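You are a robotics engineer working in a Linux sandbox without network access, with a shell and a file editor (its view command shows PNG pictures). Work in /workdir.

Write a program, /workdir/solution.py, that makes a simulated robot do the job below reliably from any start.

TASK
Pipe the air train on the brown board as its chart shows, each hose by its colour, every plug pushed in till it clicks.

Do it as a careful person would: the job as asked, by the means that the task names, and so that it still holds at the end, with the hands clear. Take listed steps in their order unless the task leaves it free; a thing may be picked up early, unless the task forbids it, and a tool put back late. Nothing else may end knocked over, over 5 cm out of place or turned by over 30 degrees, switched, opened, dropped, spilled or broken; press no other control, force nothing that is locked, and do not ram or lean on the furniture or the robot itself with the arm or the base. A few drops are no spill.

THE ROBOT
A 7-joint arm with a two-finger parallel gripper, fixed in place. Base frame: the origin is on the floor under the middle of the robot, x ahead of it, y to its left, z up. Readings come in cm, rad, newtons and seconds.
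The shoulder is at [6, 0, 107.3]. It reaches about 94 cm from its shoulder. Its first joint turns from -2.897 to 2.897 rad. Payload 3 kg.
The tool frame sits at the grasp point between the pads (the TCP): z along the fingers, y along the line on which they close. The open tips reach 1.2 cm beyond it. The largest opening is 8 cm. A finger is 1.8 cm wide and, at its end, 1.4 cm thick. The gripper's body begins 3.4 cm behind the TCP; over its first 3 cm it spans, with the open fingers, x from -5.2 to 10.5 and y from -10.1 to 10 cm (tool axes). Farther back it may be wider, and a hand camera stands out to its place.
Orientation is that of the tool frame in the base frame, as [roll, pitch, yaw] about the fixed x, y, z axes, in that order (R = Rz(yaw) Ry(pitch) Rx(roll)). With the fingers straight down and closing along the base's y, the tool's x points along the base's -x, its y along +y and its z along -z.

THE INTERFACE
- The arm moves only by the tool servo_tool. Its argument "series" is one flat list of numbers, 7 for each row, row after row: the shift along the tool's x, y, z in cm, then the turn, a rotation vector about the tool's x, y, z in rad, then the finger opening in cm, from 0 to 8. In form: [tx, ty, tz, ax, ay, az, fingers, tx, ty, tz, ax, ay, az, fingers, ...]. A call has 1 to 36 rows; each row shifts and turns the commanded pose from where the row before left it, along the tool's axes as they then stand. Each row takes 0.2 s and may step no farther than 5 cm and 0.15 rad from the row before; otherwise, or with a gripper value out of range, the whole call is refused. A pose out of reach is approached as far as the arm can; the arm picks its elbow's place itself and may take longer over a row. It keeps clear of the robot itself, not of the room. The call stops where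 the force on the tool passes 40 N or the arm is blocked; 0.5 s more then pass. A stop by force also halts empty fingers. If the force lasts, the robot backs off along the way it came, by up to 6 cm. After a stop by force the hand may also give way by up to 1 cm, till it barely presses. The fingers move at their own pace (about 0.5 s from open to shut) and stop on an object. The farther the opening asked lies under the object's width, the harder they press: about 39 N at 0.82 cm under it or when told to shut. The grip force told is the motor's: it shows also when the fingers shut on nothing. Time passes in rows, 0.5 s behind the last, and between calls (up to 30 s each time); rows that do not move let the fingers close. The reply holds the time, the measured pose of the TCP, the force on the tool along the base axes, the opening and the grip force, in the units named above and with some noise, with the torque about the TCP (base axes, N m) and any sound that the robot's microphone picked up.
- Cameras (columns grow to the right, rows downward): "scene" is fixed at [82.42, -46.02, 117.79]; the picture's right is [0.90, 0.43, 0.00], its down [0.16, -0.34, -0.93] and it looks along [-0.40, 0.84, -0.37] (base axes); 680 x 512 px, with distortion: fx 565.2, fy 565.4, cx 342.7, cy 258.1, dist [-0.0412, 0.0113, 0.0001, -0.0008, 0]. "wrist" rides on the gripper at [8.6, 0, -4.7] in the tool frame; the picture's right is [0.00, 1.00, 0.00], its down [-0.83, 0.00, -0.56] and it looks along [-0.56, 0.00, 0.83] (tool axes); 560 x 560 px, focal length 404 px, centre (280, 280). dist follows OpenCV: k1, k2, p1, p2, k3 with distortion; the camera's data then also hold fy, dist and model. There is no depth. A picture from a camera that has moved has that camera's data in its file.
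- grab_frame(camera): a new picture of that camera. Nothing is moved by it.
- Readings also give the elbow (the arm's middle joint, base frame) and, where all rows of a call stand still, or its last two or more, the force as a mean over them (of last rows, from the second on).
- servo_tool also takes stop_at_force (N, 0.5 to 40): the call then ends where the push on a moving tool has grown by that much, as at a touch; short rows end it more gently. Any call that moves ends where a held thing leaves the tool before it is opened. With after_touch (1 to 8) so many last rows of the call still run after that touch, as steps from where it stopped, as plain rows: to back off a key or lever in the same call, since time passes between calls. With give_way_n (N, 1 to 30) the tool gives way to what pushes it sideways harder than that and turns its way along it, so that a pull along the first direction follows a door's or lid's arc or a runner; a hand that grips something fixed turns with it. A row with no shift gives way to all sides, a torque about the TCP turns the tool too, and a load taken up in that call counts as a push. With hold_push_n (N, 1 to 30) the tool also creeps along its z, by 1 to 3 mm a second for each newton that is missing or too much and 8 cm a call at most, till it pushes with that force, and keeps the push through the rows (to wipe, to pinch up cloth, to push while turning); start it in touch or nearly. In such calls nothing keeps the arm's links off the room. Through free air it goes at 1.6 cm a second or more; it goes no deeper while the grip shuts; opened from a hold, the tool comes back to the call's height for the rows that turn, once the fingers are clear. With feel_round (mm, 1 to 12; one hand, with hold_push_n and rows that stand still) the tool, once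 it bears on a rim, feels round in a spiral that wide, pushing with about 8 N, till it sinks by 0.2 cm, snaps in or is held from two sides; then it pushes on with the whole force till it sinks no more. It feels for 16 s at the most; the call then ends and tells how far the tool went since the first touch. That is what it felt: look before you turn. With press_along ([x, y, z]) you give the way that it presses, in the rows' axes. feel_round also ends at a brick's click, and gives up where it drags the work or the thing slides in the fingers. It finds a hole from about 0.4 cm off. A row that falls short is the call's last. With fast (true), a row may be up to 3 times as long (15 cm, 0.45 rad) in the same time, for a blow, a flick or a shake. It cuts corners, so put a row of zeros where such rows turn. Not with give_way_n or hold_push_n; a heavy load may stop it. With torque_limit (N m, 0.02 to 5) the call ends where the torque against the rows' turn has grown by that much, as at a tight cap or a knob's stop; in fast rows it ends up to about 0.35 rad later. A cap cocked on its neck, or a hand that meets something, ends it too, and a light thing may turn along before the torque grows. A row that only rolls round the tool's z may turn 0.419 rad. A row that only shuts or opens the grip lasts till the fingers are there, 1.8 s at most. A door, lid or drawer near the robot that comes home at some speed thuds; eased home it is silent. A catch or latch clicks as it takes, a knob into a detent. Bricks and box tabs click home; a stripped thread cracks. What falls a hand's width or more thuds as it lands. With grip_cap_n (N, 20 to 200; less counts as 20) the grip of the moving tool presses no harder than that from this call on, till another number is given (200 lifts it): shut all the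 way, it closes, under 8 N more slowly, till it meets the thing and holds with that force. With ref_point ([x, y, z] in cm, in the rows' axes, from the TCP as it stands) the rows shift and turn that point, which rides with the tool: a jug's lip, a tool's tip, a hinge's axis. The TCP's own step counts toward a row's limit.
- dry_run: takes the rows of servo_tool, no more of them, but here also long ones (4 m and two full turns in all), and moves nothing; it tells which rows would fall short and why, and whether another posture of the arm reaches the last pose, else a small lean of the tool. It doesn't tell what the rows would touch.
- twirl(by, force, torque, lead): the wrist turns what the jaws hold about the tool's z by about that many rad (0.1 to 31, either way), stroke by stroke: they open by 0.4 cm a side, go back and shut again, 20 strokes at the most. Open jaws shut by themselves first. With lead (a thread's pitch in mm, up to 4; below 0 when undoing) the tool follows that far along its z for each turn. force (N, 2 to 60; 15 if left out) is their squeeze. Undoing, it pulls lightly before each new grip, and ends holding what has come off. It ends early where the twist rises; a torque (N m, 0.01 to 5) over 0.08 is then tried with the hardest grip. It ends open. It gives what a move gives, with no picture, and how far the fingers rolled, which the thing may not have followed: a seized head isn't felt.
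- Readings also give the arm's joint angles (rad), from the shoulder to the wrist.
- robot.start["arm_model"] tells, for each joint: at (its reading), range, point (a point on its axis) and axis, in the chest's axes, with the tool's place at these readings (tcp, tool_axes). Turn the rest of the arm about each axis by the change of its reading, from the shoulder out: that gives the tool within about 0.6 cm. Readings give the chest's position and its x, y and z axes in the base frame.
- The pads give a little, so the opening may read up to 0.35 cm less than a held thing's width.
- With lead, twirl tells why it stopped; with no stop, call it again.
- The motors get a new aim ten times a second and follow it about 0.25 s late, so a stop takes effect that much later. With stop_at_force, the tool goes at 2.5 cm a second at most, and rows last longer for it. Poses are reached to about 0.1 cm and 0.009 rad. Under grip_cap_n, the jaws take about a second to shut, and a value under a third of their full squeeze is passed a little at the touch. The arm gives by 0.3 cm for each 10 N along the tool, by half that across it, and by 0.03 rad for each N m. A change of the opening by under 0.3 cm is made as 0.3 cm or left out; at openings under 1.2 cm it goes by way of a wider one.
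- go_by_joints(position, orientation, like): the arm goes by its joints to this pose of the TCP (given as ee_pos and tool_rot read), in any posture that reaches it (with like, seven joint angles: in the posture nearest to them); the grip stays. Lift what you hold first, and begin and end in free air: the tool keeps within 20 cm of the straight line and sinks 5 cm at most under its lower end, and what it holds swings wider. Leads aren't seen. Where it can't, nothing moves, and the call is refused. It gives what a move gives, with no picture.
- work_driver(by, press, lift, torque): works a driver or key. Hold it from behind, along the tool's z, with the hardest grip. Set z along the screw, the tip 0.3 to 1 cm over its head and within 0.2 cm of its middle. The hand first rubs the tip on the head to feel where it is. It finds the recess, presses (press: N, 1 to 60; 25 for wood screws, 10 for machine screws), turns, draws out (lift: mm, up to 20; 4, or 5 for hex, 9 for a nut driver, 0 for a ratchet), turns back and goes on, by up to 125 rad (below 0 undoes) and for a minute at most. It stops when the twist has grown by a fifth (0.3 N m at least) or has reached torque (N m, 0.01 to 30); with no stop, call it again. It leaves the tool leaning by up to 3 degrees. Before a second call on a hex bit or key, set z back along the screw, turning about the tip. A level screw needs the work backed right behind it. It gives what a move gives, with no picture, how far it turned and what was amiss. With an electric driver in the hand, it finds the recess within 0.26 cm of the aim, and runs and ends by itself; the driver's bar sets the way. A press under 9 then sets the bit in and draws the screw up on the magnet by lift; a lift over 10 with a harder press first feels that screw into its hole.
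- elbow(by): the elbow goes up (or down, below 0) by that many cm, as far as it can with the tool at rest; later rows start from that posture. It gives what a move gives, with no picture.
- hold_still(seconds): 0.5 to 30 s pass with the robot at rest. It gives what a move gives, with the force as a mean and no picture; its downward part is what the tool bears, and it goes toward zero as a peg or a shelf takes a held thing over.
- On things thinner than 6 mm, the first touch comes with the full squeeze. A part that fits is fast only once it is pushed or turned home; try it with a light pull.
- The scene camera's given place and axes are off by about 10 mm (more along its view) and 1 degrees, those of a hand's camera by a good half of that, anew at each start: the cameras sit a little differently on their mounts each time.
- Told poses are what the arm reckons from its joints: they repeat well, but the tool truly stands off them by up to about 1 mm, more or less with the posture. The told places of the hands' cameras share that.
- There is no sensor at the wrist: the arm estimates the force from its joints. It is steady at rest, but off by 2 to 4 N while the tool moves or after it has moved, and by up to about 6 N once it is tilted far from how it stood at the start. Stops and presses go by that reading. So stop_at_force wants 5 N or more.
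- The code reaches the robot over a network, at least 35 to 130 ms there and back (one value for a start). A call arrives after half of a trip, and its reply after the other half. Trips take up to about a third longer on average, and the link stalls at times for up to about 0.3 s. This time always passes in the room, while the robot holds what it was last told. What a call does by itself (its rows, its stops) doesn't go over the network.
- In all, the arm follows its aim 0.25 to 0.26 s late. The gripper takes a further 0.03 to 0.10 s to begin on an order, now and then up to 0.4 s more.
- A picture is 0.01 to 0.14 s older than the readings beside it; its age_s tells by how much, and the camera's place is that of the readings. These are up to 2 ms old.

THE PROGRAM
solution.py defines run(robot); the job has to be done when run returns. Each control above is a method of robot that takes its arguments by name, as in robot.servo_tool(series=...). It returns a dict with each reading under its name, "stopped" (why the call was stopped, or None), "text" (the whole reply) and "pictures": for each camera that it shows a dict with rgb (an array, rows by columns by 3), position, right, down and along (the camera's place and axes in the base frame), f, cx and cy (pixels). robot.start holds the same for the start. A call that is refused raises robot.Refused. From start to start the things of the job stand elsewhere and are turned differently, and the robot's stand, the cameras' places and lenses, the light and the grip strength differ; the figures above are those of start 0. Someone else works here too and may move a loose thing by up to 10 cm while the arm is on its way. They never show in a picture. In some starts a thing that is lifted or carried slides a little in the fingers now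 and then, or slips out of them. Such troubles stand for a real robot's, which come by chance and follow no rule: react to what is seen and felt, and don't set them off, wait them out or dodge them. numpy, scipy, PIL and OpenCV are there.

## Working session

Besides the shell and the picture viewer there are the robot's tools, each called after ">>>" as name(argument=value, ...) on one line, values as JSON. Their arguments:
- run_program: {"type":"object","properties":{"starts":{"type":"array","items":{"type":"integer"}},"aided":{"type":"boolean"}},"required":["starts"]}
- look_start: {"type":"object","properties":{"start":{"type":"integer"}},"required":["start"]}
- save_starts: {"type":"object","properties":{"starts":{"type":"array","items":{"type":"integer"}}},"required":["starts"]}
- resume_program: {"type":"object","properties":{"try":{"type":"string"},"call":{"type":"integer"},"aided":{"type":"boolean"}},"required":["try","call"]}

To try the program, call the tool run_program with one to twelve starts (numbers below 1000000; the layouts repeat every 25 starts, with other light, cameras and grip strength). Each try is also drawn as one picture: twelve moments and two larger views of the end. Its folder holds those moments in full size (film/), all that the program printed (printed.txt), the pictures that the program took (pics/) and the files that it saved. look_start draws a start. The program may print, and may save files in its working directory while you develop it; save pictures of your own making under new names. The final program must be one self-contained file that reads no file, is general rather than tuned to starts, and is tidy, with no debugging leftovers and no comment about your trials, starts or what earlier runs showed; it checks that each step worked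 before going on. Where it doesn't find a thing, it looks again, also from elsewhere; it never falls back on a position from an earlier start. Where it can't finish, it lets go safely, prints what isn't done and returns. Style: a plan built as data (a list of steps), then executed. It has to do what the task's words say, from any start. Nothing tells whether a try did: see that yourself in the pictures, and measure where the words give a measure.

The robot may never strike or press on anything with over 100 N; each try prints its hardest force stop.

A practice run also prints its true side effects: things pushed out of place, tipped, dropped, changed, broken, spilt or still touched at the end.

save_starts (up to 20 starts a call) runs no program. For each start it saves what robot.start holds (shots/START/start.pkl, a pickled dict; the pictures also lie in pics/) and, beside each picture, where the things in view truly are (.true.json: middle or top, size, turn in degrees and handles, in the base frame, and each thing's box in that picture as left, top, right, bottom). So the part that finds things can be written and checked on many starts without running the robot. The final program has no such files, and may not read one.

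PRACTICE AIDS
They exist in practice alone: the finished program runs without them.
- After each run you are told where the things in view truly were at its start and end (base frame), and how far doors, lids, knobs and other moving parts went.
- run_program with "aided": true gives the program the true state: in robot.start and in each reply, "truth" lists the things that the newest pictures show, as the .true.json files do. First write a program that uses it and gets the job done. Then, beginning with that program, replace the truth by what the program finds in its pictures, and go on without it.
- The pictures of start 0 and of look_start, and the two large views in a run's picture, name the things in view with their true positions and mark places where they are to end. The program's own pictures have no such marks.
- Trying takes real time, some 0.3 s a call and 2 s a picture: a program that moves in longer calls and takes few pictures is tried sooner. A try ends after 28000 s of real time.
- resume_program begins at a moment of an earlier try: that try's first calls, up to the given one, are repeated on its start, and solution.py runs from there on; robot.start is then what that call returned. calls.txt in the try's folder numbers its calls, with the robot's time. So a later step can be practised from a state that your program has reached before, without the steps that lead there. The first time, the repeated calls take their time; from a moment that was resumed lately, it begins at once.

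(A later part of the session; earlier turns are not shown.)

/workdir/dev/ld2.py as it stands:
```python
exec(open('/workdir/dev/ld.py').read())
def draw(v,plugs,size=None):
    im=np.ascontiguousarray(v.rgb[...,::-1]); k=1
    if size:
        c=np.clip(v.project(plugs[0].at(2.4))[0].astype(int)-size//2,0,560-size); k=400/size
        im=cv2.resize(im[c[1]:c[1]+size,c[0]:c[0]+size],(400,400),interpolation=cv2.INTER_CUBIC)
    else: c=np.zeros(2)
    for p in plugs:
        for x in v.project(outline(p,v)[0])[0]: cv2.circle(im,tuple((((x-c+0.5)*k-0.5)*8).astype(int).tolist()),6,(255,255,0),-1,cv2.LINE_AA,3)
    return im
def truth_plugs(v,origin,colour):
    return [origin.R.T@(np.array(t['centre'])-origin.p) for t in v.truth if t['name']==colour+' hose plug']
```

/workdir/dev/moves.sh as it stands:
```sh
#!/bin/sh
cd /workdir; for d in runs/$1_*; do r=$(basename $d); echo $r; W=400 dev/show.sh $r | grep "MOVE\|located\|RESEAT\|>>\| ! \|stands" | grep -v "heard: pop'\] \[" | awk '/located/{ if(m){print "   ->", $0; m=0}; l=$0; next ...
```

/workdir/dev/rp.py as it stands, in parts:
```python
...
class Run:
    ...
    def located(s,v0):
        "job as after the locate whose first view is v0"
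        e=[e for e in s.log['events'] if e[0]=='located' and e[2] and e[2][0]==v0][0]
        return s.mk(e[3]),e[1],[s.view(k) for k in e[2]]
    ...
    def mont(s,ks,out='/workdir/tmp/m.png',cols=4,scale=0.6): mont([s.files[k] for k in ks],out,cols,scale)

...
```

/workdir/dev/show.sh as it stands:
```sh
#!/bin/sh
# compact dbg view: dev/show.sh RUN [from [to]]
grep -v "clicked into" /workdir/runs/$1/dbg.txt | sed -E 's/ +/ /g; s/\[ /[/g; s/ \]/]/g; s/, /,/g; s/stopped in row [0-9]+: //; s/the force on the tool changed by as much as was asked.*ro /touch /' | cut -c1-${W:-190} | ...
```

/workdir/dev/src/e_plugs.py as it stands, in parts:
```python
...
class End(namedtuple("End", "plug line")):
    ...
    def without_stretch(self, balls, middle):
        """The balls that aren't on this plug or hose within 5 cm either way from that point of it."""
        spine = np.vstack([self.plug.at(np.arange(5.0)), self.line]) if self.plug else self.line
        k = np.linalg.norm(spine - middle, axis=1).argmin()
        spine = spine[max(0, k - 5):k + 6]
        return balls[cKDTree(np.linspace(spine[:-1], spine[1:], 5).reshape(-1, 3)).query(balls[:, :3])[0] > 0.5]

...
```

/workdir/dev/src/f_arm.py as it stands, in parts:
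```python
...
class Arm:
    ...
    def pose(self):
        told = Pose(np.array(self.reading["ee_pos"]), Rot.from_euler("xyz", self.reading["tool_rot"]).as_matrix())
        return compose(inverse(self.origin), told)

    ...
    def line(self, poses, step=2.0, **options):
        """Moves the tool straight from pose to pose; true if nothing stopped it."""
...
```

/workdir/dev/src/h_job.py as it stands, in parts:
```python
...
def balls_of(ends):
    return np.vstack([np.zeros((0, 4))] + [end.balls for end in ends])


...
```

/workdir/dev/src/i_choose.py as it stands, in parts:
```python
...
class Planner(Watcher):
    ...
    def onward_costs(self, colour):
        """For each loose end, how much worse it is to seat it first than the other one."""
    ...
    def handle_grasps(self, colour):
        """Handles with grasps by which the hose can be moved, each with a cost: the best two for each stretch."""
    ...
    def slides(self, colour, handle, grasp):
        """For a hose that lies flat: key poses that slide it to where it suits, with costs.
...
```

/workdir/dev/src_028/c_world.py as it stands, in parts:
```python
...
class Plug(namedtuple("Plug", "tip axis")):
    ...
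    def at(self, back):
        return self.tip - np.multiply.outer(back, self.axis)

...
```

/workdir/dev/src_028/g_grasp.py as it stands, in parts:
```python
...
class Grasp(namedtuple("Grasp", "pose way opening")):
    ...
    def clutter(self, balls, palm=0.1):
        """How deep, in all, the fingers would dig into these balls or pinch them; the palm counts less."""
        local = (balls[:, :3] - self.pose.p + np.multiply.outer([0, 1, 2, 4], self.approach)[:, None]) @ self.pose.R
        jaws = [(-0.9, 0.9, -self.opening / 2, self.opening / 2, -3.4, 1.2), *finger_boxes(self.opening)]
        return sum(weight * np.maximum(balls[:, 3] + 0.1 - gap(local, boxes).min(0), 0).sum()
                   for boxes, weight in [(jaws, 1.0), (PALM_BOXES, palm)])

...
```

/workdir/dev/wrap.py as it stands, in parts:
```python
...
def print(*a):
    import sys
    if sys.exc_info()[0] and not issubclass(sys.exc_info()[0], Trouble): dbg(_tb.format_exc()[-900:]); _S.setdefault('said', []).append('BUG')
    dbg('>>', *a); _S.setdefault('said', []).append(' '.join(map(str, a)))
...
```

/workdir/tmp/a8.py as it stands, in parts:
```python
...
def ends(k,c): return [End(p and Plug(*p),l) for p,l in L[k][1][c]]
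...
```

>>> run_program(starts=[50,54,55,58,60,62], aided=true)

```text
start 50: the program ran to its end; ended at 972 s after 742 calls; force stops 0; side effects: at blue a on the floor; at blue b on the floor; picture: runs/029_start50/film.png
truly, at the start (base frame, cm): blue air hose middle [80.5, 24.2, 74.5]; blue hose plug middle [71.1, 16.7, 74.8], turned 25.0 degrees; blue hose plug middle [69.5, 22.2, 74.7], turned -93.0 degrees; red air hose middle [25.3, 37.2, 74.4]; red hose plug middle [35.7, 31.5, 74.7], turned 43.0 degrees; red hose plug middle [32.0, 28.3, 74.7], turned 42.0 degrees; yellow air hose middle [50.7, 21.1, 74.4]; yellow hose plug middle [39.4, 24.6, 74.7], turned -125.0 degrees; yellow hose plug middle [42.4, 28.4, 74.7], turned -127.0 degrees; green air hose middle [73.0, 17.6, 75.2]; green hose plug middle [72.5, 6.1, 74.8], turned -1.0 degrees; green hose plug middle [68.9, 8.0, 74.9], turned -17.0 degrees; black air hose middle [23.8, 64.0, 76.9]; black hose plug middle [12.1, 59.5, 74.7], turned -55.0 degrees
truly, at the end (base frame, cm): red air hose middle [45.7, 41.0, 95.1]; red hose plug middle [53.4, 32.3, 86.1], turned 110.0 degrees; red hose plug middle [38.0, 47.8, 84.6], turned 80.0 degrees; yellow air hose middle [51.0, 34.9, 95.9]; yellow hose plug middle [56.1, 29.6, 86.1], turned 95.0 degrees; yellow hose plug middle [47.4, 38.3, 84.1], turned 92.0 degrees; green air hose middle [56.0, 30.4, 94.7]; green hose plug middle [50.1, 35.6, 84.1], turned -91.0 degrees; green hose plug middle [60.9, 24.9, 84.1], turned -84.0 degrees; black air hose middle [23.8, 64.0, 76.9]; black hose plug middle [12.1, 59.5, 74.7], turned -55.0 degrees
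lift blue: the blue hose is not to be seen | pipe blue: the blue hose is not to be seen | pipe blue: the blue hose is not to be seen | pipe blue: the blue hose is not to be seen | pipe blue: the blue hose is not to be seen | pipe blue: the blue hose is not to be seen | left ['DRYER OUT', 'FLOW IN']

start 54: the program ran to its end; ended at 835 s after 591 calls; force stops 0; side effects: at green a on the floor; at green b on the floor; picture: runs/029_start54/film.png
truly, at the start (base frame, cm): blue air hose middle [66.5, 9.2, 74.6]; blue hose plug middle [56.6, 2.5, 74.8], turned -49.0 degrees; blue hose plug middle [55.7, 7.5, 74.8], turned -68.0 degrees; red air hose middle [21.4, 43.4, 74.4]; red hose plug middle [28.2, 33.5, 74.7], turned 5.0 degrees; red hose plug middle [23.4, 32.7, 74.7], turned 10.0 degrees; yellow air hose middle [44.5, 21.1, 74.4]; yellow hose plug middle [33.5, 25.2, 74.7], turned -129.0 degrees; yellow hose plug middle [36.5, 29.0, 74.7], turned -133.0 degrees; green air hose middle [70.6, 2.4, 75.0]; green hose plug middle [68.4, -8.6, 75.0], turned 154.0 degrees; green hose plug middle [66.6, -7.6, 74.8], turned 159.0 degrees; black air hose middle [18.2, 59.2, 76.9]; black hose plug middle [5.2, 53.3, 74.7], turned -68.0 degrees; air train chart middle [49.0, 56.8, 87.3], turned -37.0 degrees
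truly, at the end (base frame, cm): blue air hose middle [35.3, 43.1, 96.2]; blue hose plug middle [40.4, 38.2, 86.1], turned 94.0 degrees; blue hose plug middle [31.7, 47.0, 84.6], turned 78.0 degrees; red air hose middle [42.2, 37.6, 95.1]; red hose plug middle [49.9, 28.8, 86.2], turned 90.0 degrees; red hose plug middle [34.4, 44.2, 84.6], turned 79.0 degrees; yellow air hose middle [48.2, 31.6, 95.9]; yellow hose plug middle [52.6, 26.1, 86.1], turned 94.0 degrees; yellow hose plug middle [43.9, 34.8, 84.2], turned 98.0 degrees; black air hose middle [18.2, 59.2, 76.9]; black hose plug middle [5.2, 53.3, 74.7], turned -68.0 degrees; air train chart middle [49.0, 56.8, 87.3], turned -37.0 degrees
ipe green: the hand can't bring the green hose to a better place | pipe green: the hand can't bring the green hose to a better place | pipe green: the hand can't bring the green hose to a better place | pipe green: the hand can't bring the green hose to a better place | left ['TRAP OUT', 'METER IN']

start 55: the program ran to its end; ended at 741 s after 539 calls; force stops 0; side effects: none; picture: runs/029_start55/film.png
truly, at the start (base frame, cm): blue air hose middle [78.7, 26.3, 74.4]; blue hose plug middle [75.9, 14.7, 74.7], turned -32.0 degrees; blue hose plug middle [71.9, 17.5, 74.7], turned -33.0 degrees; red air hose middle [31.1, 41.6, 74.4]; red hose plug middle [40.3, 34.1, 74.7], turned 33.0 degrees; red hose plug middle [36.1, 31.6, 74.7], turned 32.0 degrees; yellow air hose middle [53.4, 14.4, 74.4]; yellow hose plug middle [46.1, 23.7, 74.7], turned -163.0 degrees; yellow hose plug middle [50.7, 25.1, 74.7], turned -162.0 degrees; green air hose middle [84.4, 13.2, 74.4]; green hose plug middle [81.2, 1.8, 74.7], turned -34.0 degrees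; green hose plug middle [77.3, 4.7, 74.7], turned -35.0 degrees; black air hose middle [29.4, 65.0, 76.9]; black hose plug middle [15.2, 63.6, 74.7], turned -67.0 degrees
truly, at the end (base frame, cm): blue air hose middle [46.0, 47.0, 96.2]; blue hose plug middle [51.0, 41.8, 86.1], turned 93.0 degrees; blue hose plug middle [42.3, 50.5, 84.6], turned 91.0 degrees; red air hose middle [53.9, 41.4, 94.9]; red hose plug middle [60.6, 32.3, 86.2], turned 93.0 degrees; red hose plug middle [45.0, 47.8, 84.6], turned 78.0 degrees; yellow air hose middle [58.3, 34.9, 95.9]; yellow hose plug middle [63.2, 29.6, 86.1], turned 94.0 degrees; yellow hose plug middle [54.5, 38.3, 84.1], turned 97.0 degrees; green air hose middle [62.5, 31.4, 94.3]; green hose plug middle [67.9, 24.8, 84.1], turned 94.0 degrees; green hose plug middle [57.1, 35.6, 84.1], turned 75.0 degrees; black air hose middle [29.4, 65.0, 76.9]; black hose plug middle [15.2, 63.6, 74.7], turned -67.0 degrees; air train chart middle [63.9, 67.1, 87.3], turned -60.0 degrees
left []

start 58: the program ran to its end; ended at 782 s after 557 calls; force stops 0; side effects: none; picture: runs/029_start58/film.png
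truly, at the start (base frame, cm): blue air hose middle [60.2, 15.4, 74.5]; blue hose plug middle [48.4, 14.6, 74.8], turned 12.0 degrees; blue hose plug middle [50.0, 12.1, 74.8], turned 5.0 degrees; red air hose middle [20.0, 43.9, 74.4]; red hose plug middle [30.8, 39.1, 74.7], turned 48.0 degrees; red hose plug middle [27.4, 35.6, 74.7], turned 47.0 degrees; yellow air hose middle [47.5, 23.6, 74.4]; yellow hose plug middle [37.7, 30.3, 74.7], turned -143.0 degrees; yellow hose plug middle [41.6, 33.1, 74.7], turned -144.0 degrees; green air hose middle [70.1, 11.8, 74.4]; green hose plug middle [67.6, 0.5, 74.7], turned -32.0 degrees; green hose plug middle [65.8, 1.9, 74.7], turned -20.0 degrees; black air hose middle [21.4, 64.3, 76.9]; black hose plug middle [7.1, 61.5, 74.7], turned -65.0 degrees
truly, at the end (base frame, cm): blue air hose middle [39.2, 45.9, 96.3]; blue hose plug middle [35.2, 50.5, 84.6], turned -89.0 degrees; blue hose plug middle [43.9, 41.7, 86.2], turned -85.0 degrees; red air hose middle [47.1, 40.8, 94.4]; red hose plug middle [38.0, 47.8, 84.6], turned -13.0 degrees; red hose plug middle [53.5, 32.3, 86.2], turned -8.0 degrees; yellow air hose middle [51.3, 35.0, 95.9]; yellow hose plug middle [56.1, 29.6, 86.1], turned 95.0 degrees; yellow hose plug middle [47.4, 38.3, 84.2], turned 92.0 degrees; green air hose middle [55.4, 31.1, 94.2]; green hose plug middle [60.9, 24.8, 84.1], turned 95.0 degrees; black air hose middle [21.4, 64.3, 76.9]; black hose plug middle [7.1, 61.5, 74.7], turned -65.0 degrees; air train chart middle [67.7, 60.4, 87.3], turned -27.0 degrees
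left []

start 60: the program ran to its end; ended at 1576 s after 1067 calls; force stops 0; side effects: none; picture: runs/029_start60/film.png
truly, at the start (base frame, cm): blue air hose middle [69.2, 18.7, 74.4]; blue hose plug middle [61.9, 9.4, 74.7], turned -57.0 degrees; blue hose plug middle [59.4, 13.6, 74.8], turned -158.0 degrees; red air hose middle [21.3, 40.1, 74.4]; red hose plug middle [31.3, 33.8, 74.7], turned 40.0 degrees; red hose plug middle [27.4, 30.8, 74.7], turned 39.0 degrees; yellow air hose middle [51.2, 14.7, 74.4]; yellow hose plug middle [40.7, 17.6, 74.7], turned -108.0 degrees; yellow hose plug middle [42.5, 22.2, 74.7], turned -149.0 degrees; green air hose middle [66.5, 7.6, 74.4]; green hose plug middle [61.5, -3.2, 74.7], turned -44.0 degrees; green hose plug middle [58.1, 0.3, 74.7], turned -45.0 degrees; black air hose middle [18.7, 60.8, 76.9]; black hose plug middle [4.9, 57.9, 74.7], turned -66.0 degrees; air train chart middle [55.4, 58.9, 87.3], turned -46.0 degrees
truly, at the end (base frame, cm): blue air hose middle [68.7, 19.2, 74.4]; blue hose plug middle [59.8, 11.9, 74.7], turned -67.0 degrees; blue hose plug middle [59.2, 13.8, 74.7], turned -62.0 degrees; red air hose middle [42.3, 36.6, 94.7]; red hose plug middle [34.4, 44.2, 84.6], turned -17.0 degrees; yellow hose plug middle [46.6, 25.5, 76.1], turned -14.0 degrees; green air hose middle [52.0, 27.5, 94.8]; black air hose middle [18.7, 60.8, 76.9]; black hose plug middle [4.9, 57.9, 74.7], turned -66.0 degrees
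the open hand stopped short of its grasp | pipe blue: the open hand stopped short of its grasp | pipe blue: the open hand stopped short of its grasp | pipe blue: the open hand stopped short of its grasp | pipe blue: the open hand stopped short of its grasp | left ['FOAM OUT', 'DRYER OUT', 'FLOW IN']

start 62: the program ran to its end; ended at 718 s after 515 calls; force stops 0; side effects: none; picture: runs/029_start62/film.png
truly, at the start (base frame, cm): blue air hose middle [79.8, 28.2, 74.6]; blue hose plug middle [80.1, 17.0, 75.5], turned 110.0 degrees; blue hose plug middle [74.0, 19.2, 74.9], turned 51.0 degrees; red air hose middle [35.3, 47.5, 74.4]; red hose plug middle [44.7, 40.3, 74.7], turned 34.0 degrees; red hose plug middle [40.6, 37.7, 74.7], turned 33.0 degrees; yellow air hose middle [64.3, 21.2, 74.4]; yellow hose plug middle [54.1, 27.3, 74.7], turned -140.0 degrees; yellow hose plug middle [57.9, 30.3, 74.7], turned -140.0 degrees; green air hose middle [82.3, 15.8, 74.4]; green hose plug middle [83.2, 4.2, 74.7], turned -12.0 degrees; green hose plug middle [78.2, 5.2, 74.7], turned -24.0 degrees; black air hose middle [33.6, 67.8, 76.9]; black hose plug middle [21.1, 63.9, 74.7], turned -59.0 degrees
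truly, at the end (base frame, cm): blue air hose middle [49.2, 50.2, 95.6]; blue hose plug middle [54.5, 45.3, 86.1], turned 175.0 degrees; blue hose plug middle [45.8, 54.0, 84.6], turned 179.0 degrees; red air hose middle [59.1, 45.7, 93.0]; red hose plug middle [64.0, 35.8, 86.1], turned 20.0 degrees; red hose plug middle [48.5, 51.4, 84.7], turned -8.0 degrees; yellow air hose middle [61.7, 38.5, 95.9]; yellow hose plug middle [66.7, 33.1, 86.1], turned 95.0 degrees; yellow hose plug middle [58.0, 41.9, 84.1], turned 98.0 degrees; green air hose middle [66.1, 34.4, 94.8]; green hose plug middle [71.5, 28.4, 84.1], turned 95.0 degrees; green hose plug middle [60.7, 39.2, 84.1], turned 91.0 degrees; air train chart middle [73.2, 69.1, 87.3], turned -38.0 degrees
left []
```

```bash
cd /workdir && W=170 dev/moves.sh 029 | uniq -f1 | head -130
```

```text
029_start50
   v20 MOVE arc -2 [13.46 -13.12 0.77] by [29.33 -1.88 0.33] turn 174 top 35 4s
   -> red [21,22,23] ([42.1,-15.0,0.9],[-0.98,-0.2,-0.04]) ([43.2,-4.5,1.1],[-0.95,0.22,-0.2]) 
   v38 MOVE arc -2 [21.62 -15.3 0.84] by [21.19 0.3 0.26] turn -16 top 35 4s
   -> yellow [39,40,41] ([42.6,-14.7,0.7],[-0.95,0.3,-0.03]) ([53.6,-2.8,0.9],[-0.46,0.89,-0.03]) 
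   v56 MOVE arc -2 [53.48 -5.94 0.97] by [-10.67 -9.11 0.14] turn -105 top 34 4s
   v57 ! go_by_joints ['heard: thud'] [-0.2,-1.3,-2.6] w 1.46
   v57 ! go_by_joints ['heard: thud,thud,thud'] [1.1,-0.7,0.0] w 1.46
   -> green [57,58,59] ([42.3,-14.6,0.8],[-1.0,0.08,0.02]) ([45.0,-3.8,0.8],[-0.86,0.51,0.06]) 
   v86 >> lift blue: the blue hose is not to be seen
   v101 >> pipe blue: the blue hose is not to be seen
   v161 >> left ['DRYER OUT','FLOW IN']
029_start54
   v20 MOVE arc -2 [6.67 -11.86 0.84] by [-8.89 -3.13 0.26] turn -155 top 35 4s
   -> red [21,22,23] ([-2.8,-14.7,0.8],[-0.92,0.4,-0.01]) ([-0.4,-9.7,0.7],[-0.89,0.46,0.0]) 
   v38 MOVE arc -2 [17. -13.99 0.82] by [5.82 -1. 0.28] turn -15 top 35 5s
   -> yellow [39,40,41] ([22.5,-15.1,0.8],[-1.0,0.0,-0.03]) ([23.6,-7.9,0.8],[-0.98,0.19,-0.03]) 
   v56 MOVE arc 31 [60.84 -5.47 1.69] by [-30.05 -9.51 -0.59] turn -104 top 34 5s
   v57 ! servo_tool [] touch [-0.9,0.8,2.6] w 0.47
   -> green [63,64,65] ([-29.2,-17.3,15.0],[-0.14,0.81,0.56]),34,np.False_)  truth [[-8.1,-24.5,11.2],[-0.8,-32.3,32.7]]
   v67 >> pipe green: the green plug is no longer where it was
   v72 >> pipe green: the hand can't bring the green hose to a better place
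   v81 MOVE arc -2 [49.18 -13.59 0.7] by [-6.39 -1.42 0.4] turn -40 top 35 3s
   v84 ! go_by_joints ['heard: thud'] [-0.9,0.9,0.9] w 8.0
   v84 ! go_by_joints ['heard: thud,thud'] [-2.4,2.0,-0.4] w 8.0
   -> blue [82,83,84] ([42.5,-15.0,0.8],[-1.0,-0.0,-0.02]) ([44.6,-4.7,0.7],[-0.92,0.4,-0.03]) 
   v96 >> left ['TRAP OUT','METER IN']
029_start55
   v20 MOVE arc -2 [9.89 -13.01 0.79] by [-12.1 -1.99 0.31] turn -175 top 35 4s
   -> red [21,22,23] ([-2.3,-15.0,0.7],[-0.93,0.36,-0.01]) ([2.0,-8.4,0.7],[-0.82,0.57,-0.0]) 
   v38 MOVE arc -2 [21.92 -16.37 0.84] by [20.89 1.37 0.26] turn 19 top 35 3s
   -> yellow [39,40,41] ([42.5,-14.7,0.7],[-0.99,0.12,-0.02]) ([46.9,-4.6,0.7],[-0.84,0.54,0.02]) 
   v56 MOVE arc -2 [61.76 -6.53 0.89] by [-18.96 -8.48 0.21] turn -108 top 34 3s
   -> green [57,58,59] ([42.5,-14.8,0.8],[-1.0,0.08,-0.04]) ([46.1,-4.8,0.7],[-0.88,0.47,0.03]) 
   v74 MOVE arc -2 [48.91 -1.15 0.84] by [-6.11 -13.85 0.26] turn -110 top 35 4s
   -> blue [75,76,77] ([42.6,-15.1,0.9],[-1.0,0.01,-0.07]) ([45.1,-4.4,0.9],[-0.9,0.44,-0.07])  truth [[42.4,-14.9,0.7],[45.0,-4.2,0.7]]
   v89 >> left []
029_start58
   v20 MOVE arc -2 [4.69 -16.08 0.75] by [2.51 1.08 0.35] turn -10 top 35 3s
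   -> red [21,22,23] ([7.6,-15.1,0.9],[1.0,0.04,-0.06]) ([8.0,-7.8,0.8],[0.98,0.21,-0.03]) 
   v38 MOVE arc 4 [22.58 -12.56 0.32] by [-3.78 -2.44 0.78] turn 1 top 35 5s
   -> yellow [39,40,41] ([12.6,-13.1,0.8],[-0.93,0.36,-0.01]) ([13.9,-11.6,0.8],[-0.99,0.17,-0.02]) 
   v42 MOVE arc 6 [20.3 -16.08 0.32] by [-5.15 -0.74 -0.] turn 6 top 5 2s
   -> yellow [43,44,45] ([7.2,-14.6,0.7],[-0.96,0.27,-0.01]) ([10.2,-9.4,0.8],[-0.93,0.37,-0.02]) 
   v60 MOVE arc 2 [56.63 -8.44 0.32] by [-4.83 -6.56 0.78] turn -112 top 35 3s
   -> green [61,62,63] ([48.4,-17.9,0.8],[-0.88,-0.47,-0.02]) ([47.1,-15.5,0.9],[-0.99,0.01,-0.13]) 
   v78 MOVE arc -2 [38.32 -15.79 0.83] by [4.45 0.76 0.27] turn -48 top 35 4s
   -> blue [79,80,81] ([42.3,-15.1,1.0],[-1.0,-0.01,0.02]) ([41.8,-7.2,1.0],[-0.98,0.21,0.03]) 
   v93 >> left []
029_start60
   v20 MOVE arc -2 [8.03 -14.34 0.84] by [9.16 -0.66 0.26] turn -2 top 35 4s
   -> red [21,22,23] ([17.6,-15.0,0.9],[1.0,-0.01,-0.02]) ([18.3,-7.5,0.9],[0.98,0.19,-0.02]) 
   v38 MOVE arc -2 [27.3 -14.12 0.66] by [-5.16 -0.92 0.44] turn 146 top 35 6s
   v39 ! servo_tool [] touch [2.1,0.2,1.0] w 2.76
   -> yellow [39,40,41] ([22.1,-15.8,1.7],[0.94,0.27,0.21])  truth [[22.0,-15.8,1.6],[12.4,-17.7,-20.8]]
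   v42 >> pipe yellow: the hand can't bring the yellow hose to a better place
   reseat v58] [37.36
   reseat v63] [28.13
   reseat v68] [27.94
   reseat v73] [30.75
   v75 >> pipe yellow: its second plug stays out of the hand's reach
   reseat v78] [30.75
   reseat v83] [27.68
   reseat v88] [30.51
   reseat v93] [30.51
   reseat v98] [27.63
   v100 >> pipe yellow: its second plug stays out of the hand's reach
   reseat v103] [27.77
   reseat v108] [28.82
   reseat v113] [17.11
   reseat v116] [17.11
   reseat v119] [17.11
   reseat v122] [17.11
   v122 >> pipe yellow: no plug of the yellow hose can be grasped
   reseat v125] [17.11
   reseat v128] [17.11
   reseat v131] [17.11
   reseat v134] [17.11
   v134 >> pipe yellow: no plug of the yellow hose can be grasped
   v137 MOVE arc -2 [56.41 -14.04 0.81] by [-13.61 -0.96 0.29] turn -99 top 35 3s
   -> green [138,139,140] ([42.5,-14.8,0.7],[-1.0,0.09,-0.04]) ([47.8,-3.0,0.7],[-0.76,0.64,-0.03]) 
   v155 MOVE arc -2 [44.74 -4.46 0.78] by [-1.95 -10.54 0.32] turn -73 top 35 4s
   v156 ! servo_tool [] touch [0.9,-0.9,2.2] w 3.32
   v156 >> lift blue: the open hand stopped short of its grasp
   -> blue [156,157,158] ([43.1,-3.9,0.8],[-0.08,-1.0,0.01]) ([44.7,-4.9,0.8],[-0.3,-0.96,0.01]) 
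   v159 MOVE arc -2 [44.81 -4.59 0.77] by [12.04 -7.87 0.] turn 30 top 6 9s
   v160 ! servo_tool [] touch [1.9,-2.1,1.6] w 3.37
   v160 >> pipe blue: the open hand stopped short of its grasp
   -> blue [160,161,162] ([43.1,-4.0,0.8],[-0.09,-1.0,-0.01]) ([44.7,-4.9,0.8],[-0.29,-0.95,-0.05]) 
   v163 MOVE arc -2 [44.77 -4.57 0.86] by [12.05 -7.88 0.] turn 30 top 6 8s
   v164 ! servo_tool [] touch [1.4,-1.7,0.4] w 3.35
   v164 >> pipe blue: the open hand stopped short of its grasp
   -> blue [164,165,166] ([43.0,-4.0,0.9],[-0.09,-1.0,0.0]) ([44.7,-4.9,0.9],[-0.29,-0.96,0.01]) 
   v167 MOVE arc -2 [44.82 -4.61 0.85] by [-2.02 -10.39 0.25] turn -73 top 35 4s
   v168 ! servo_tool [] touch [0.0,-2.0,1.2] w 3.32
   v168 >> pipe blue: the open hand stopped short of its grasp
   -> blue [168,169,170] ([42.9,-3.9,0.8],[-0.09,-1.0,-0.0]) ([44.7,-4.9,0.8],[-0.29,-0.96,0.0]) 
   v171 MOVE arc -2 [44.81 -4.61 0.81] by [-2.01 -10.39 0.29] turn -73 top 35 4s
   v172 ! servo_tool [] touch [2.7,-2.8,0.5] w 3.3
   v172 >> pipe blue: the open hand stopped short of its grasp
   -> blue [172,173,174] ([42.9,-4.0,0.8],[-0.09,-1.0,0.0]) ([44.7,-4.9,0.8],[-0.29,-0.96,0.01]) 
   v175 MOVE arc -2 [44.79 -4.61 0.78] by [-2. -10.4 0.32] turn -73 top 35 4s
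   v176 ! servo_tool [] touch [2.4,-2.1,1.7] w 3.37
   v176 >> pipe blue: the open hand stopped short of its grasp
   v176 >> left ['FOAM OUT','DRYER OUT','FLOW IN']
029_start62
   v20 MOVE arc -2 [7.51 -15.22 0.79] by [9.67 0.22 0.31] turn 3 top 35 4s
   -> red [21,22,23] ([17.7,-15.0,0.8],[1.0,-0.01,-0.04]) ([18.3,-7.4,0.8],[0.98,0.18,-0.01]) 
   v38 MOVE arc -2 [25.11 -13.07 0.84] by [2.74 -1.93 0.26] turn -1 top 35 4s
   -> yellow [39,40,41] ([27.3,-14.6,0.8],[-0.93,0.37,-0.04]) ([31.6,-7.8,0.7],[-0.82,0.57,-0.02]) 
   v56 MOVE arc -2 [50.18 -1.76 1.35] by [-27.91 -13.29 -0.25] turn 38 top 35 4s
   -> blue [57,58,59] ([21.6,-7.4,0.9],[0.98,0.19,0.05]) ([22.8,-15.0,0.9],[1.0,-0.0,0.02]) 
   v74 MOVE arc -2 [61.57 -8.68 0.69] by [-33.76 -6.33 0.41] turn -125 top 35 3s
   -> green [75,76,77] ([27.4,-15.0,0.8],[-1.0,0.0,-0.04]) ([28.4,-7.5,0.7],[-0.98,0.2,-0.03]) 
   v89 >> left []
```

```bash
cd /workdir && cat > tmp/s1.py <<'E'
exec(open('/workdir/dev/rp.py').read())
np.set_printoptions(precision=1,suppress=True,linewidth=200)
A,B,C=Run('029_start50'),Run('029_start54'),Run('029_start60')
mont([A.files[53],A.files[56],B.files[53],B.files[56],B.files[57],B.files[60],C.files[39],C.files[56],C.files[101],C.files[111],C.files[156],C.files[159]],'/workdir/tmp/m.png',4,0.62)
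E
python tmp/s1.py; W=230 dev/show.sh 029_start60 | grep -v refused | grep -v '^ ' | grep -v "posture\|pop\|into\|held" | sed -n 9,48p | cut -c1-215
```

```text
[284 #202 v38] located yellow [35,36,37] (([27.1,-14.3,0.7],[-0.83,-0.55,0.07]),38,[1.1,-4.0]) (([25.2,-9.8,0.7],[-0.84,-0.55,0.05]),38,[8.0,-11.4]) err [0.1,0.2]
[284 #202 v38] MOVE arc -2 [27.3 -14.12 0.66] z [0.3 0.2 -0.93] by [-5.16 -0.92 0.44] turn 146 top 35 6s
[302 #209 v39] ! servo_tool [] touch [2.1,0.2,1.0] w 2.76
[340 #235 v42] located yellow [39,40,41] (([22.1,-15.8,1.7],[0.94,0.27,0.21]),38,[2.8,-4.0]) err [0.1] truth [[22.0,-15.8,1.6],[12.4,-17.7,-20.8]]
[340 #235 v42] >> pipe yellow: the hand can't bring the yellow hose to a better place
[396 #263 v51] located yellow [48,49,50] (([22.1,-15.8,1.7],[0.94,0.28,0.2]),38,[7.8,-4.4]) err [0.1] truth [[22.0,-15.8,1.6],[12.4,-17.7,-20.8]]
[396 #263 v51] pick [22.09 -15.81 1.68] way [0.19 0.06 -0.98] skew 0 slant 40 3.4 room 1.1 hose 0.52 FOAM OUT 0 [7.76 0. -4.44] 1s
[455 #306 v58] located yellow [55,56,57] (([29.4,-5.7,1.9],[0.66,-0.62,-0.41]),38,[-0.8,-12.0]) err [0.2]
[455 #306 v58] RESEAT [37.36 0. 7.66] ('FOAM OUT',array([-0.77,0.64,0.]),array([4.99,-5.94,-4.44]),'FOAM OUT','0',array([34.59,-5.94,7.66])) 3s
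[505 #339 v63] located yellow [60,61,62] (([28.1,-4.4,2.6],[0.64,-0.57,-0.52]),38,np.False_) err [0.2]
[505 #339 v63] RESEAT [28.13 -4.4 2.59] ('FOAM OUT',array([0.,1.,0.]),array([-1.47,-4.4 ,-9.51]),'FOAM OUT','40',array([30.84,-4.47,2.59])) 2s
[562 #376 v68] located yellow [65,66,67] (([27.9,-4.5,2.4],[0.59,-0.62,-0.51]),38,np.False_) err [0.1]
[562 #376 v68] RESEAT [27.94 -4.51 2.44] ('FOAM OUT',array([0.,1.,0.]),array([-1.66,-4.51,-9.66]),'FOAM OUT','40',array([30.75,-4.67,2.44])) 2s
[618 #413 v73] located yellow [70,71,72] (([27.6,-6.2,1.2],[0.88,-0.18,-0.43]),38,[-0.7,-12.0]) err [0.1]
[618 #413 v73] RESEAT [30.75 -4.67 2.44] ('FOAM OUT',array([0.,1.,0.]),array([1.15,-4.67,-9.66]),'FOAM OUT','0',array([30.75,-4.67,2.44])) 2s
[662 #440 v75] >> pipe yellow: its second plug stays out of the hand's reach
[677 #453 v78] located yellow [75,76,77] (([27.6,-6.4,1.2],[0.9,-0.19,-0.4]),38,[-1.2,-12.0]) err [0.2]
[677 #453 v78] RESEAT [30.75 -4.67 2.44] ('FOAM OUT',array([-0.64,0.77,0.]),array([-2.12,-4.32,-9.66]),'FOAM OUT','10',array([28.14,-4.58,2.44])) 3s
[732 #490 v83] located yellow [80,81,82] (([27.7,-6.1,1.4],[0.84,-0.17,-0.51]),38,np.False_) err [0.1]
[732 #490 v83] RESEAT [27.68 -6.13 1.44] ('FOAM OUT',array([0.,1.,0.]),array([-1.92,-6.13,-10.66]),'FOAM OUT','30',array([30.51,-6.35,1.44])) 2s
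[787 #528 v88] located yellow [85,86,87] (([27.1,-6.3,1.2],[0.87,-0.18,-0.45]),38,[-0.4,-12.0]) err [0.2]
[787 #528 v88] RESEAT [30.51 -6.35 1.44] ('FOAM OUT',array([0.,1.,0.]),array([0.91,-6.35,-10.66]),'FOAM OUT','0',array([30.51,-6.35,1.44])) 2s
[846 #569 v93] located yellow [90,91,92] (([27.2,-6.4,1.2],[0.89,-0.17,-0.42]),38,[-1.0,-12.0]) err [0.2]
[846 #569 v93] RESEAT [30.51 -6.35 1.44] ('FOAM OUT',array([-0.5 ,0.87,0.]),array([-2.39,-5.96,-10.66]),'FOAM OUT','0',array([27.21,-5.96,1.44])) 2s
[900 #607 v98] located yellow [95,96,97] (([27.6,-6.4,1.3],[0.84,-0.21,-0.5]),38,np.False_) err [0.1]
[900 #607 v98] RESEAT [27.63 -6.45 1.3] ('FOAM OUT',array([-0.5 ,0.87,0.]),array([-4.93,-4.6 ,-10.8]),'FOAM OUT','0',array([24.67,-4.6 ,1.3])) 2s
[939 #632 v100] >> pipe yellow: its second plug stays out of the hand's reach
[953 #644 v103] located yellow [100,101,102] (([27.8,-4.4,2.6],[0.58,-0.63,-0.52]),32,np.False_) err [0.1]
[953 #644 v103] RESEAT [27.77 -4.41 2.56] ('FOAM OUT',array([-0.77,0.64,0.]),array([-4.56,-1.43,-9.54]),'FOAM OUT','0',array([25.04,-1.43,2.56])) 3s
[1010 #681 v108] located yellow [105,106,107] (([28.8,-4.6,2.4],[0.72,-0.46,-0.52]),38,np.False_) err [0.1]
[1010 #681 v108] RESEAT [28.82 -4.62 2.45] ('FOAM OUT',array([0.,1.,0.]),array([-0.78,-4.62,-9.65]),'TRAP IN','10',array([17.11,-4.68,0.45])) 2s
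[1076 #724 v113] located yellow [110,111,112] (([25.7,-4.7,2.2],[0.52,-0.85,0.07]),38,[1.7,-12.0]) err [0.1]
[1076 #724 v113] RESEAT [17.11 -4.68 0.45] None 0s
[1090 #735 v116] located yellow [113,114,115] (([25.7,-4.6,2.1],[0.51,-0.86,0.07]),38,[1.5,-12.0]) err [0.1]
[1090 #735 v116] RESEAT [17.11 -4.68 0.45] None 0s
[1106 #746 v119] located yellow [116,117,118] (([25.7,-4.6,2.1],[0.5,-0.86,0.07]),38,[8.5,-4.5]) err [0.1]
[1106 #746 v119] RESEAT [17.11 -4.68 0.45] None 0s
[1121 #757 v122] located yellow [119,120,121] (([25.7,-4.6,2.1],[0.5,-0.86,0.08]),38,[8.5,-4.4]) err [0.1]
[1121 #757 v122] RESEAT [17.11 -4.68 0.45] None 0s
[1121 #757 v122] >> pipe yellow: no plug of the yellow hose can be grasped
```

View /workdir/tmp/m.png

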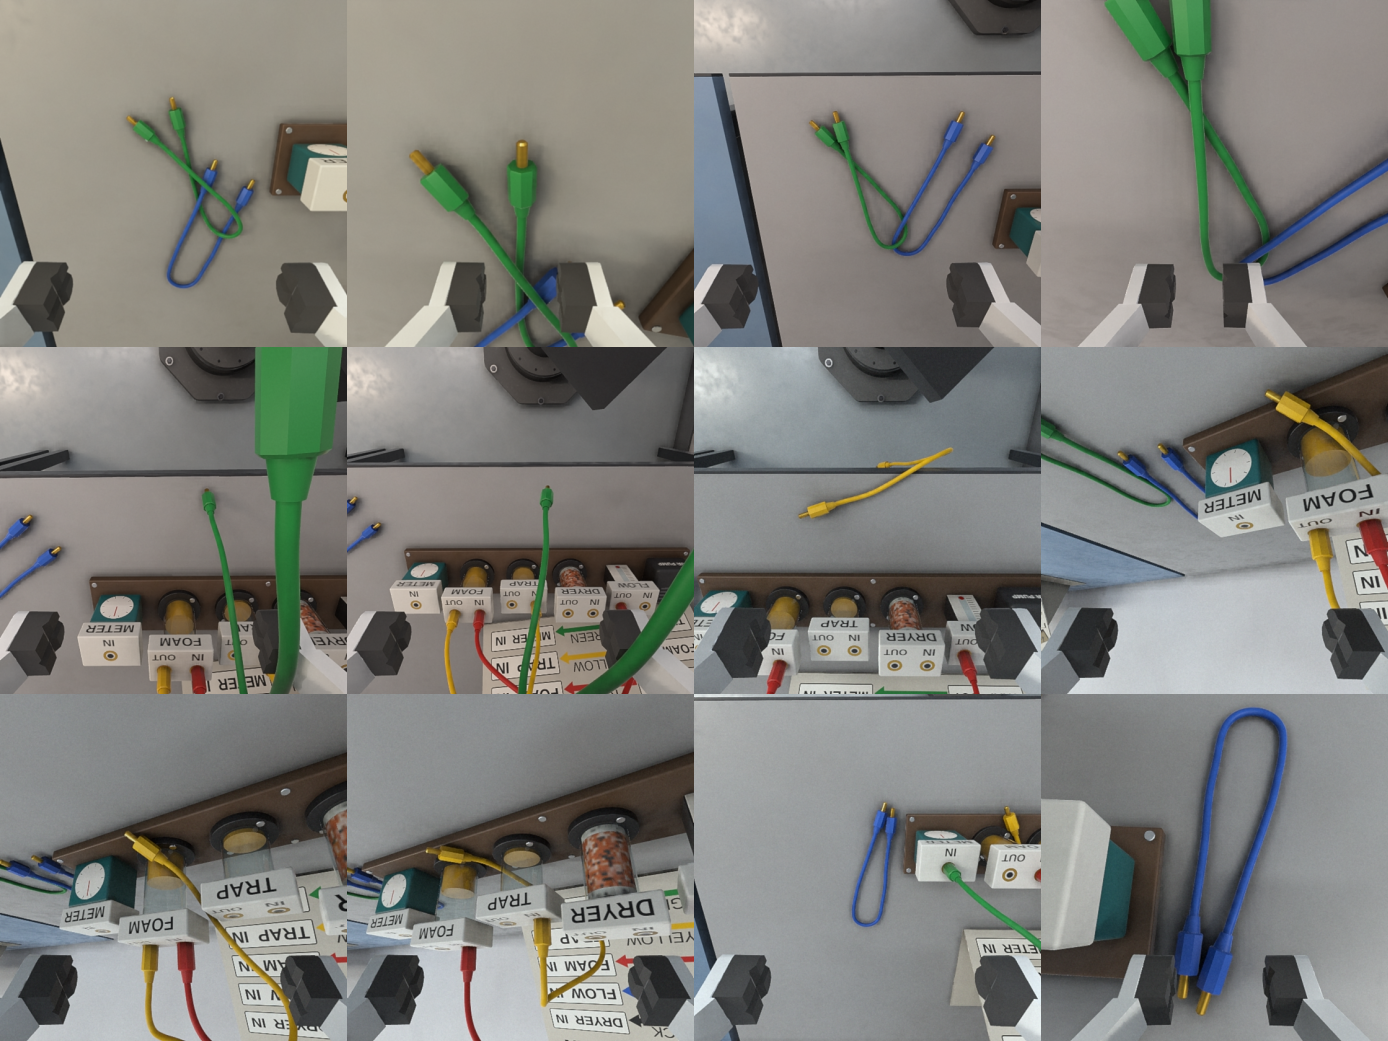

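```bash
cd /workdir && cat > tmp/s1.py <<'E'
exec(open('/workdir/dev/rp.py').read())
np.set_printoptions(precision=0,suppress=True,linewidth=200)
C=Run('029_start60')
for v0 in (55,60,70,100,110):
    j,c,vs=C.located(v0); print(v0,j.ends[c][0].plug.at(2.4)); print(j.ends[c][0].line[::3].T)
j,c,vs=C.located(35)
for e in j.ends[c]:
    steps = np.vstack([-e.plug.axis, np.diff(e.line, axis=0)]); b=np.unwrap(np.arctan2(steps[:, 1], steps[:, 0])); print(np.degrees(b[0]-b[1::2]))
np.set_printoptions(precision=1)
j,c,vs=C.located(164)
balls=balls_of(sum(j.ends.values(),[]))
print(j.onward_costs(c))
for cost,(h,g) in islice(j.handle_grasps(c),12):
    r=next(j.slides(c,h,g),None)
    print('  %.1f'%cost,h.wanted.plug.at(2.4)[:2],h.arc,h.point[:2],g.pose.R[:,2],'clut %.2f'%g.clutter(h.wanted.without_stretch(balls,h.point)),r and ('%.1f'%r[0],r[1][-1].p-g.pose.p))
E
python tmp/s1.py
```

```text
55 [29. -6.  2.]
[[28. 26. 25. 23. 21. 19. 17. 15. 12. 10.  8.  6.  3.]
 [-4. -3. -1. -0.  1.  3.  5.  6.  8. 10. 12. 14. 16.]
 [ 3.  4.  7.  9. 11. 12. 12. 11. 10. 10. 10.  9.  9.]]
60 [28. -4.  3.]
[[27. 25. 24. 23. 22. 21. 21. 20. 19. 17. 16. 14. 13.]
 [-3. -1.  1.  3.  6.  9. 12. 15. 17. 20. 22. 24. 27.]
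 [ 4.  5.  7.  8.  9.  8.  8.  7.  6.  5.  4.  3.  2.]]
70 [28. -6.  1.]
[[26. 23. 21. 20. 18. 16. 14. 11.  9.  7.  4.  2. -0.]
 [-6. -5. -4. -3. -3. -2.  0.  2.  4.  6.  8. 10. 11.]
 [ 2.  4.  6.  8. 11. 12. 11. 11. 11. 10. 10. 10. 10.]]
100 [28. -4.  3.]
[[27. 25. 24. 22. 21. 19. 18. 19. 21. 22. 24.]
 [-3. -1.  1.  2.  3.  3.  3.  1. -1. -4. -6.]
 [ 4.  5.  8. 10. 12. 15. 17. 19. 19. 18. 18.]]
110 [26. -5.  2.]
[[25. 23. 22. 20. 18. 17. 17. 16. 17. 17. 16. 16. 16.]
 [-3. -0.  2.  4.  5.  7. 10. 13. 16. 19. 22. 25. 27.]
 [ 2.  2.  3.  5.  7.  9.  9.  8.  8.  8.  8.  7.  6.]]
[   6.    6.   18.   34.   40.   40.   31.   13.  -25.  -76. -118. -151. -151. -146. -151. -146. -157. -163. -175.]
[  6.  18.  24.  30.  32.  30.  27.  32.  64. 113. 162. 193. 215. 221. 218. 213. 194. 186. 186.]
[2.1 0. ]
  20.9 [44.7 -4.9] -2 [44.8 -4.6] [-0.   0.4 -0.9] clut 2.47 ('0.5', array([12.2, -7.7,  0. ]))
  20.9 [44.7 -4.9] -2 [44.8 -4.6] [-0.   0.4 -0.9] clut 2.47 ('0.5', array([12.2, -7.7,  0. ]))
  28.0 [43. -4.] 39 [44.8 -4.6] [-0.   0.4 -0.9] clut 3.81 None
  28.0 [43. -4.] 39 [44.8 -4.6] [-0.   0.4 -0.9] clut 3.81 None
```

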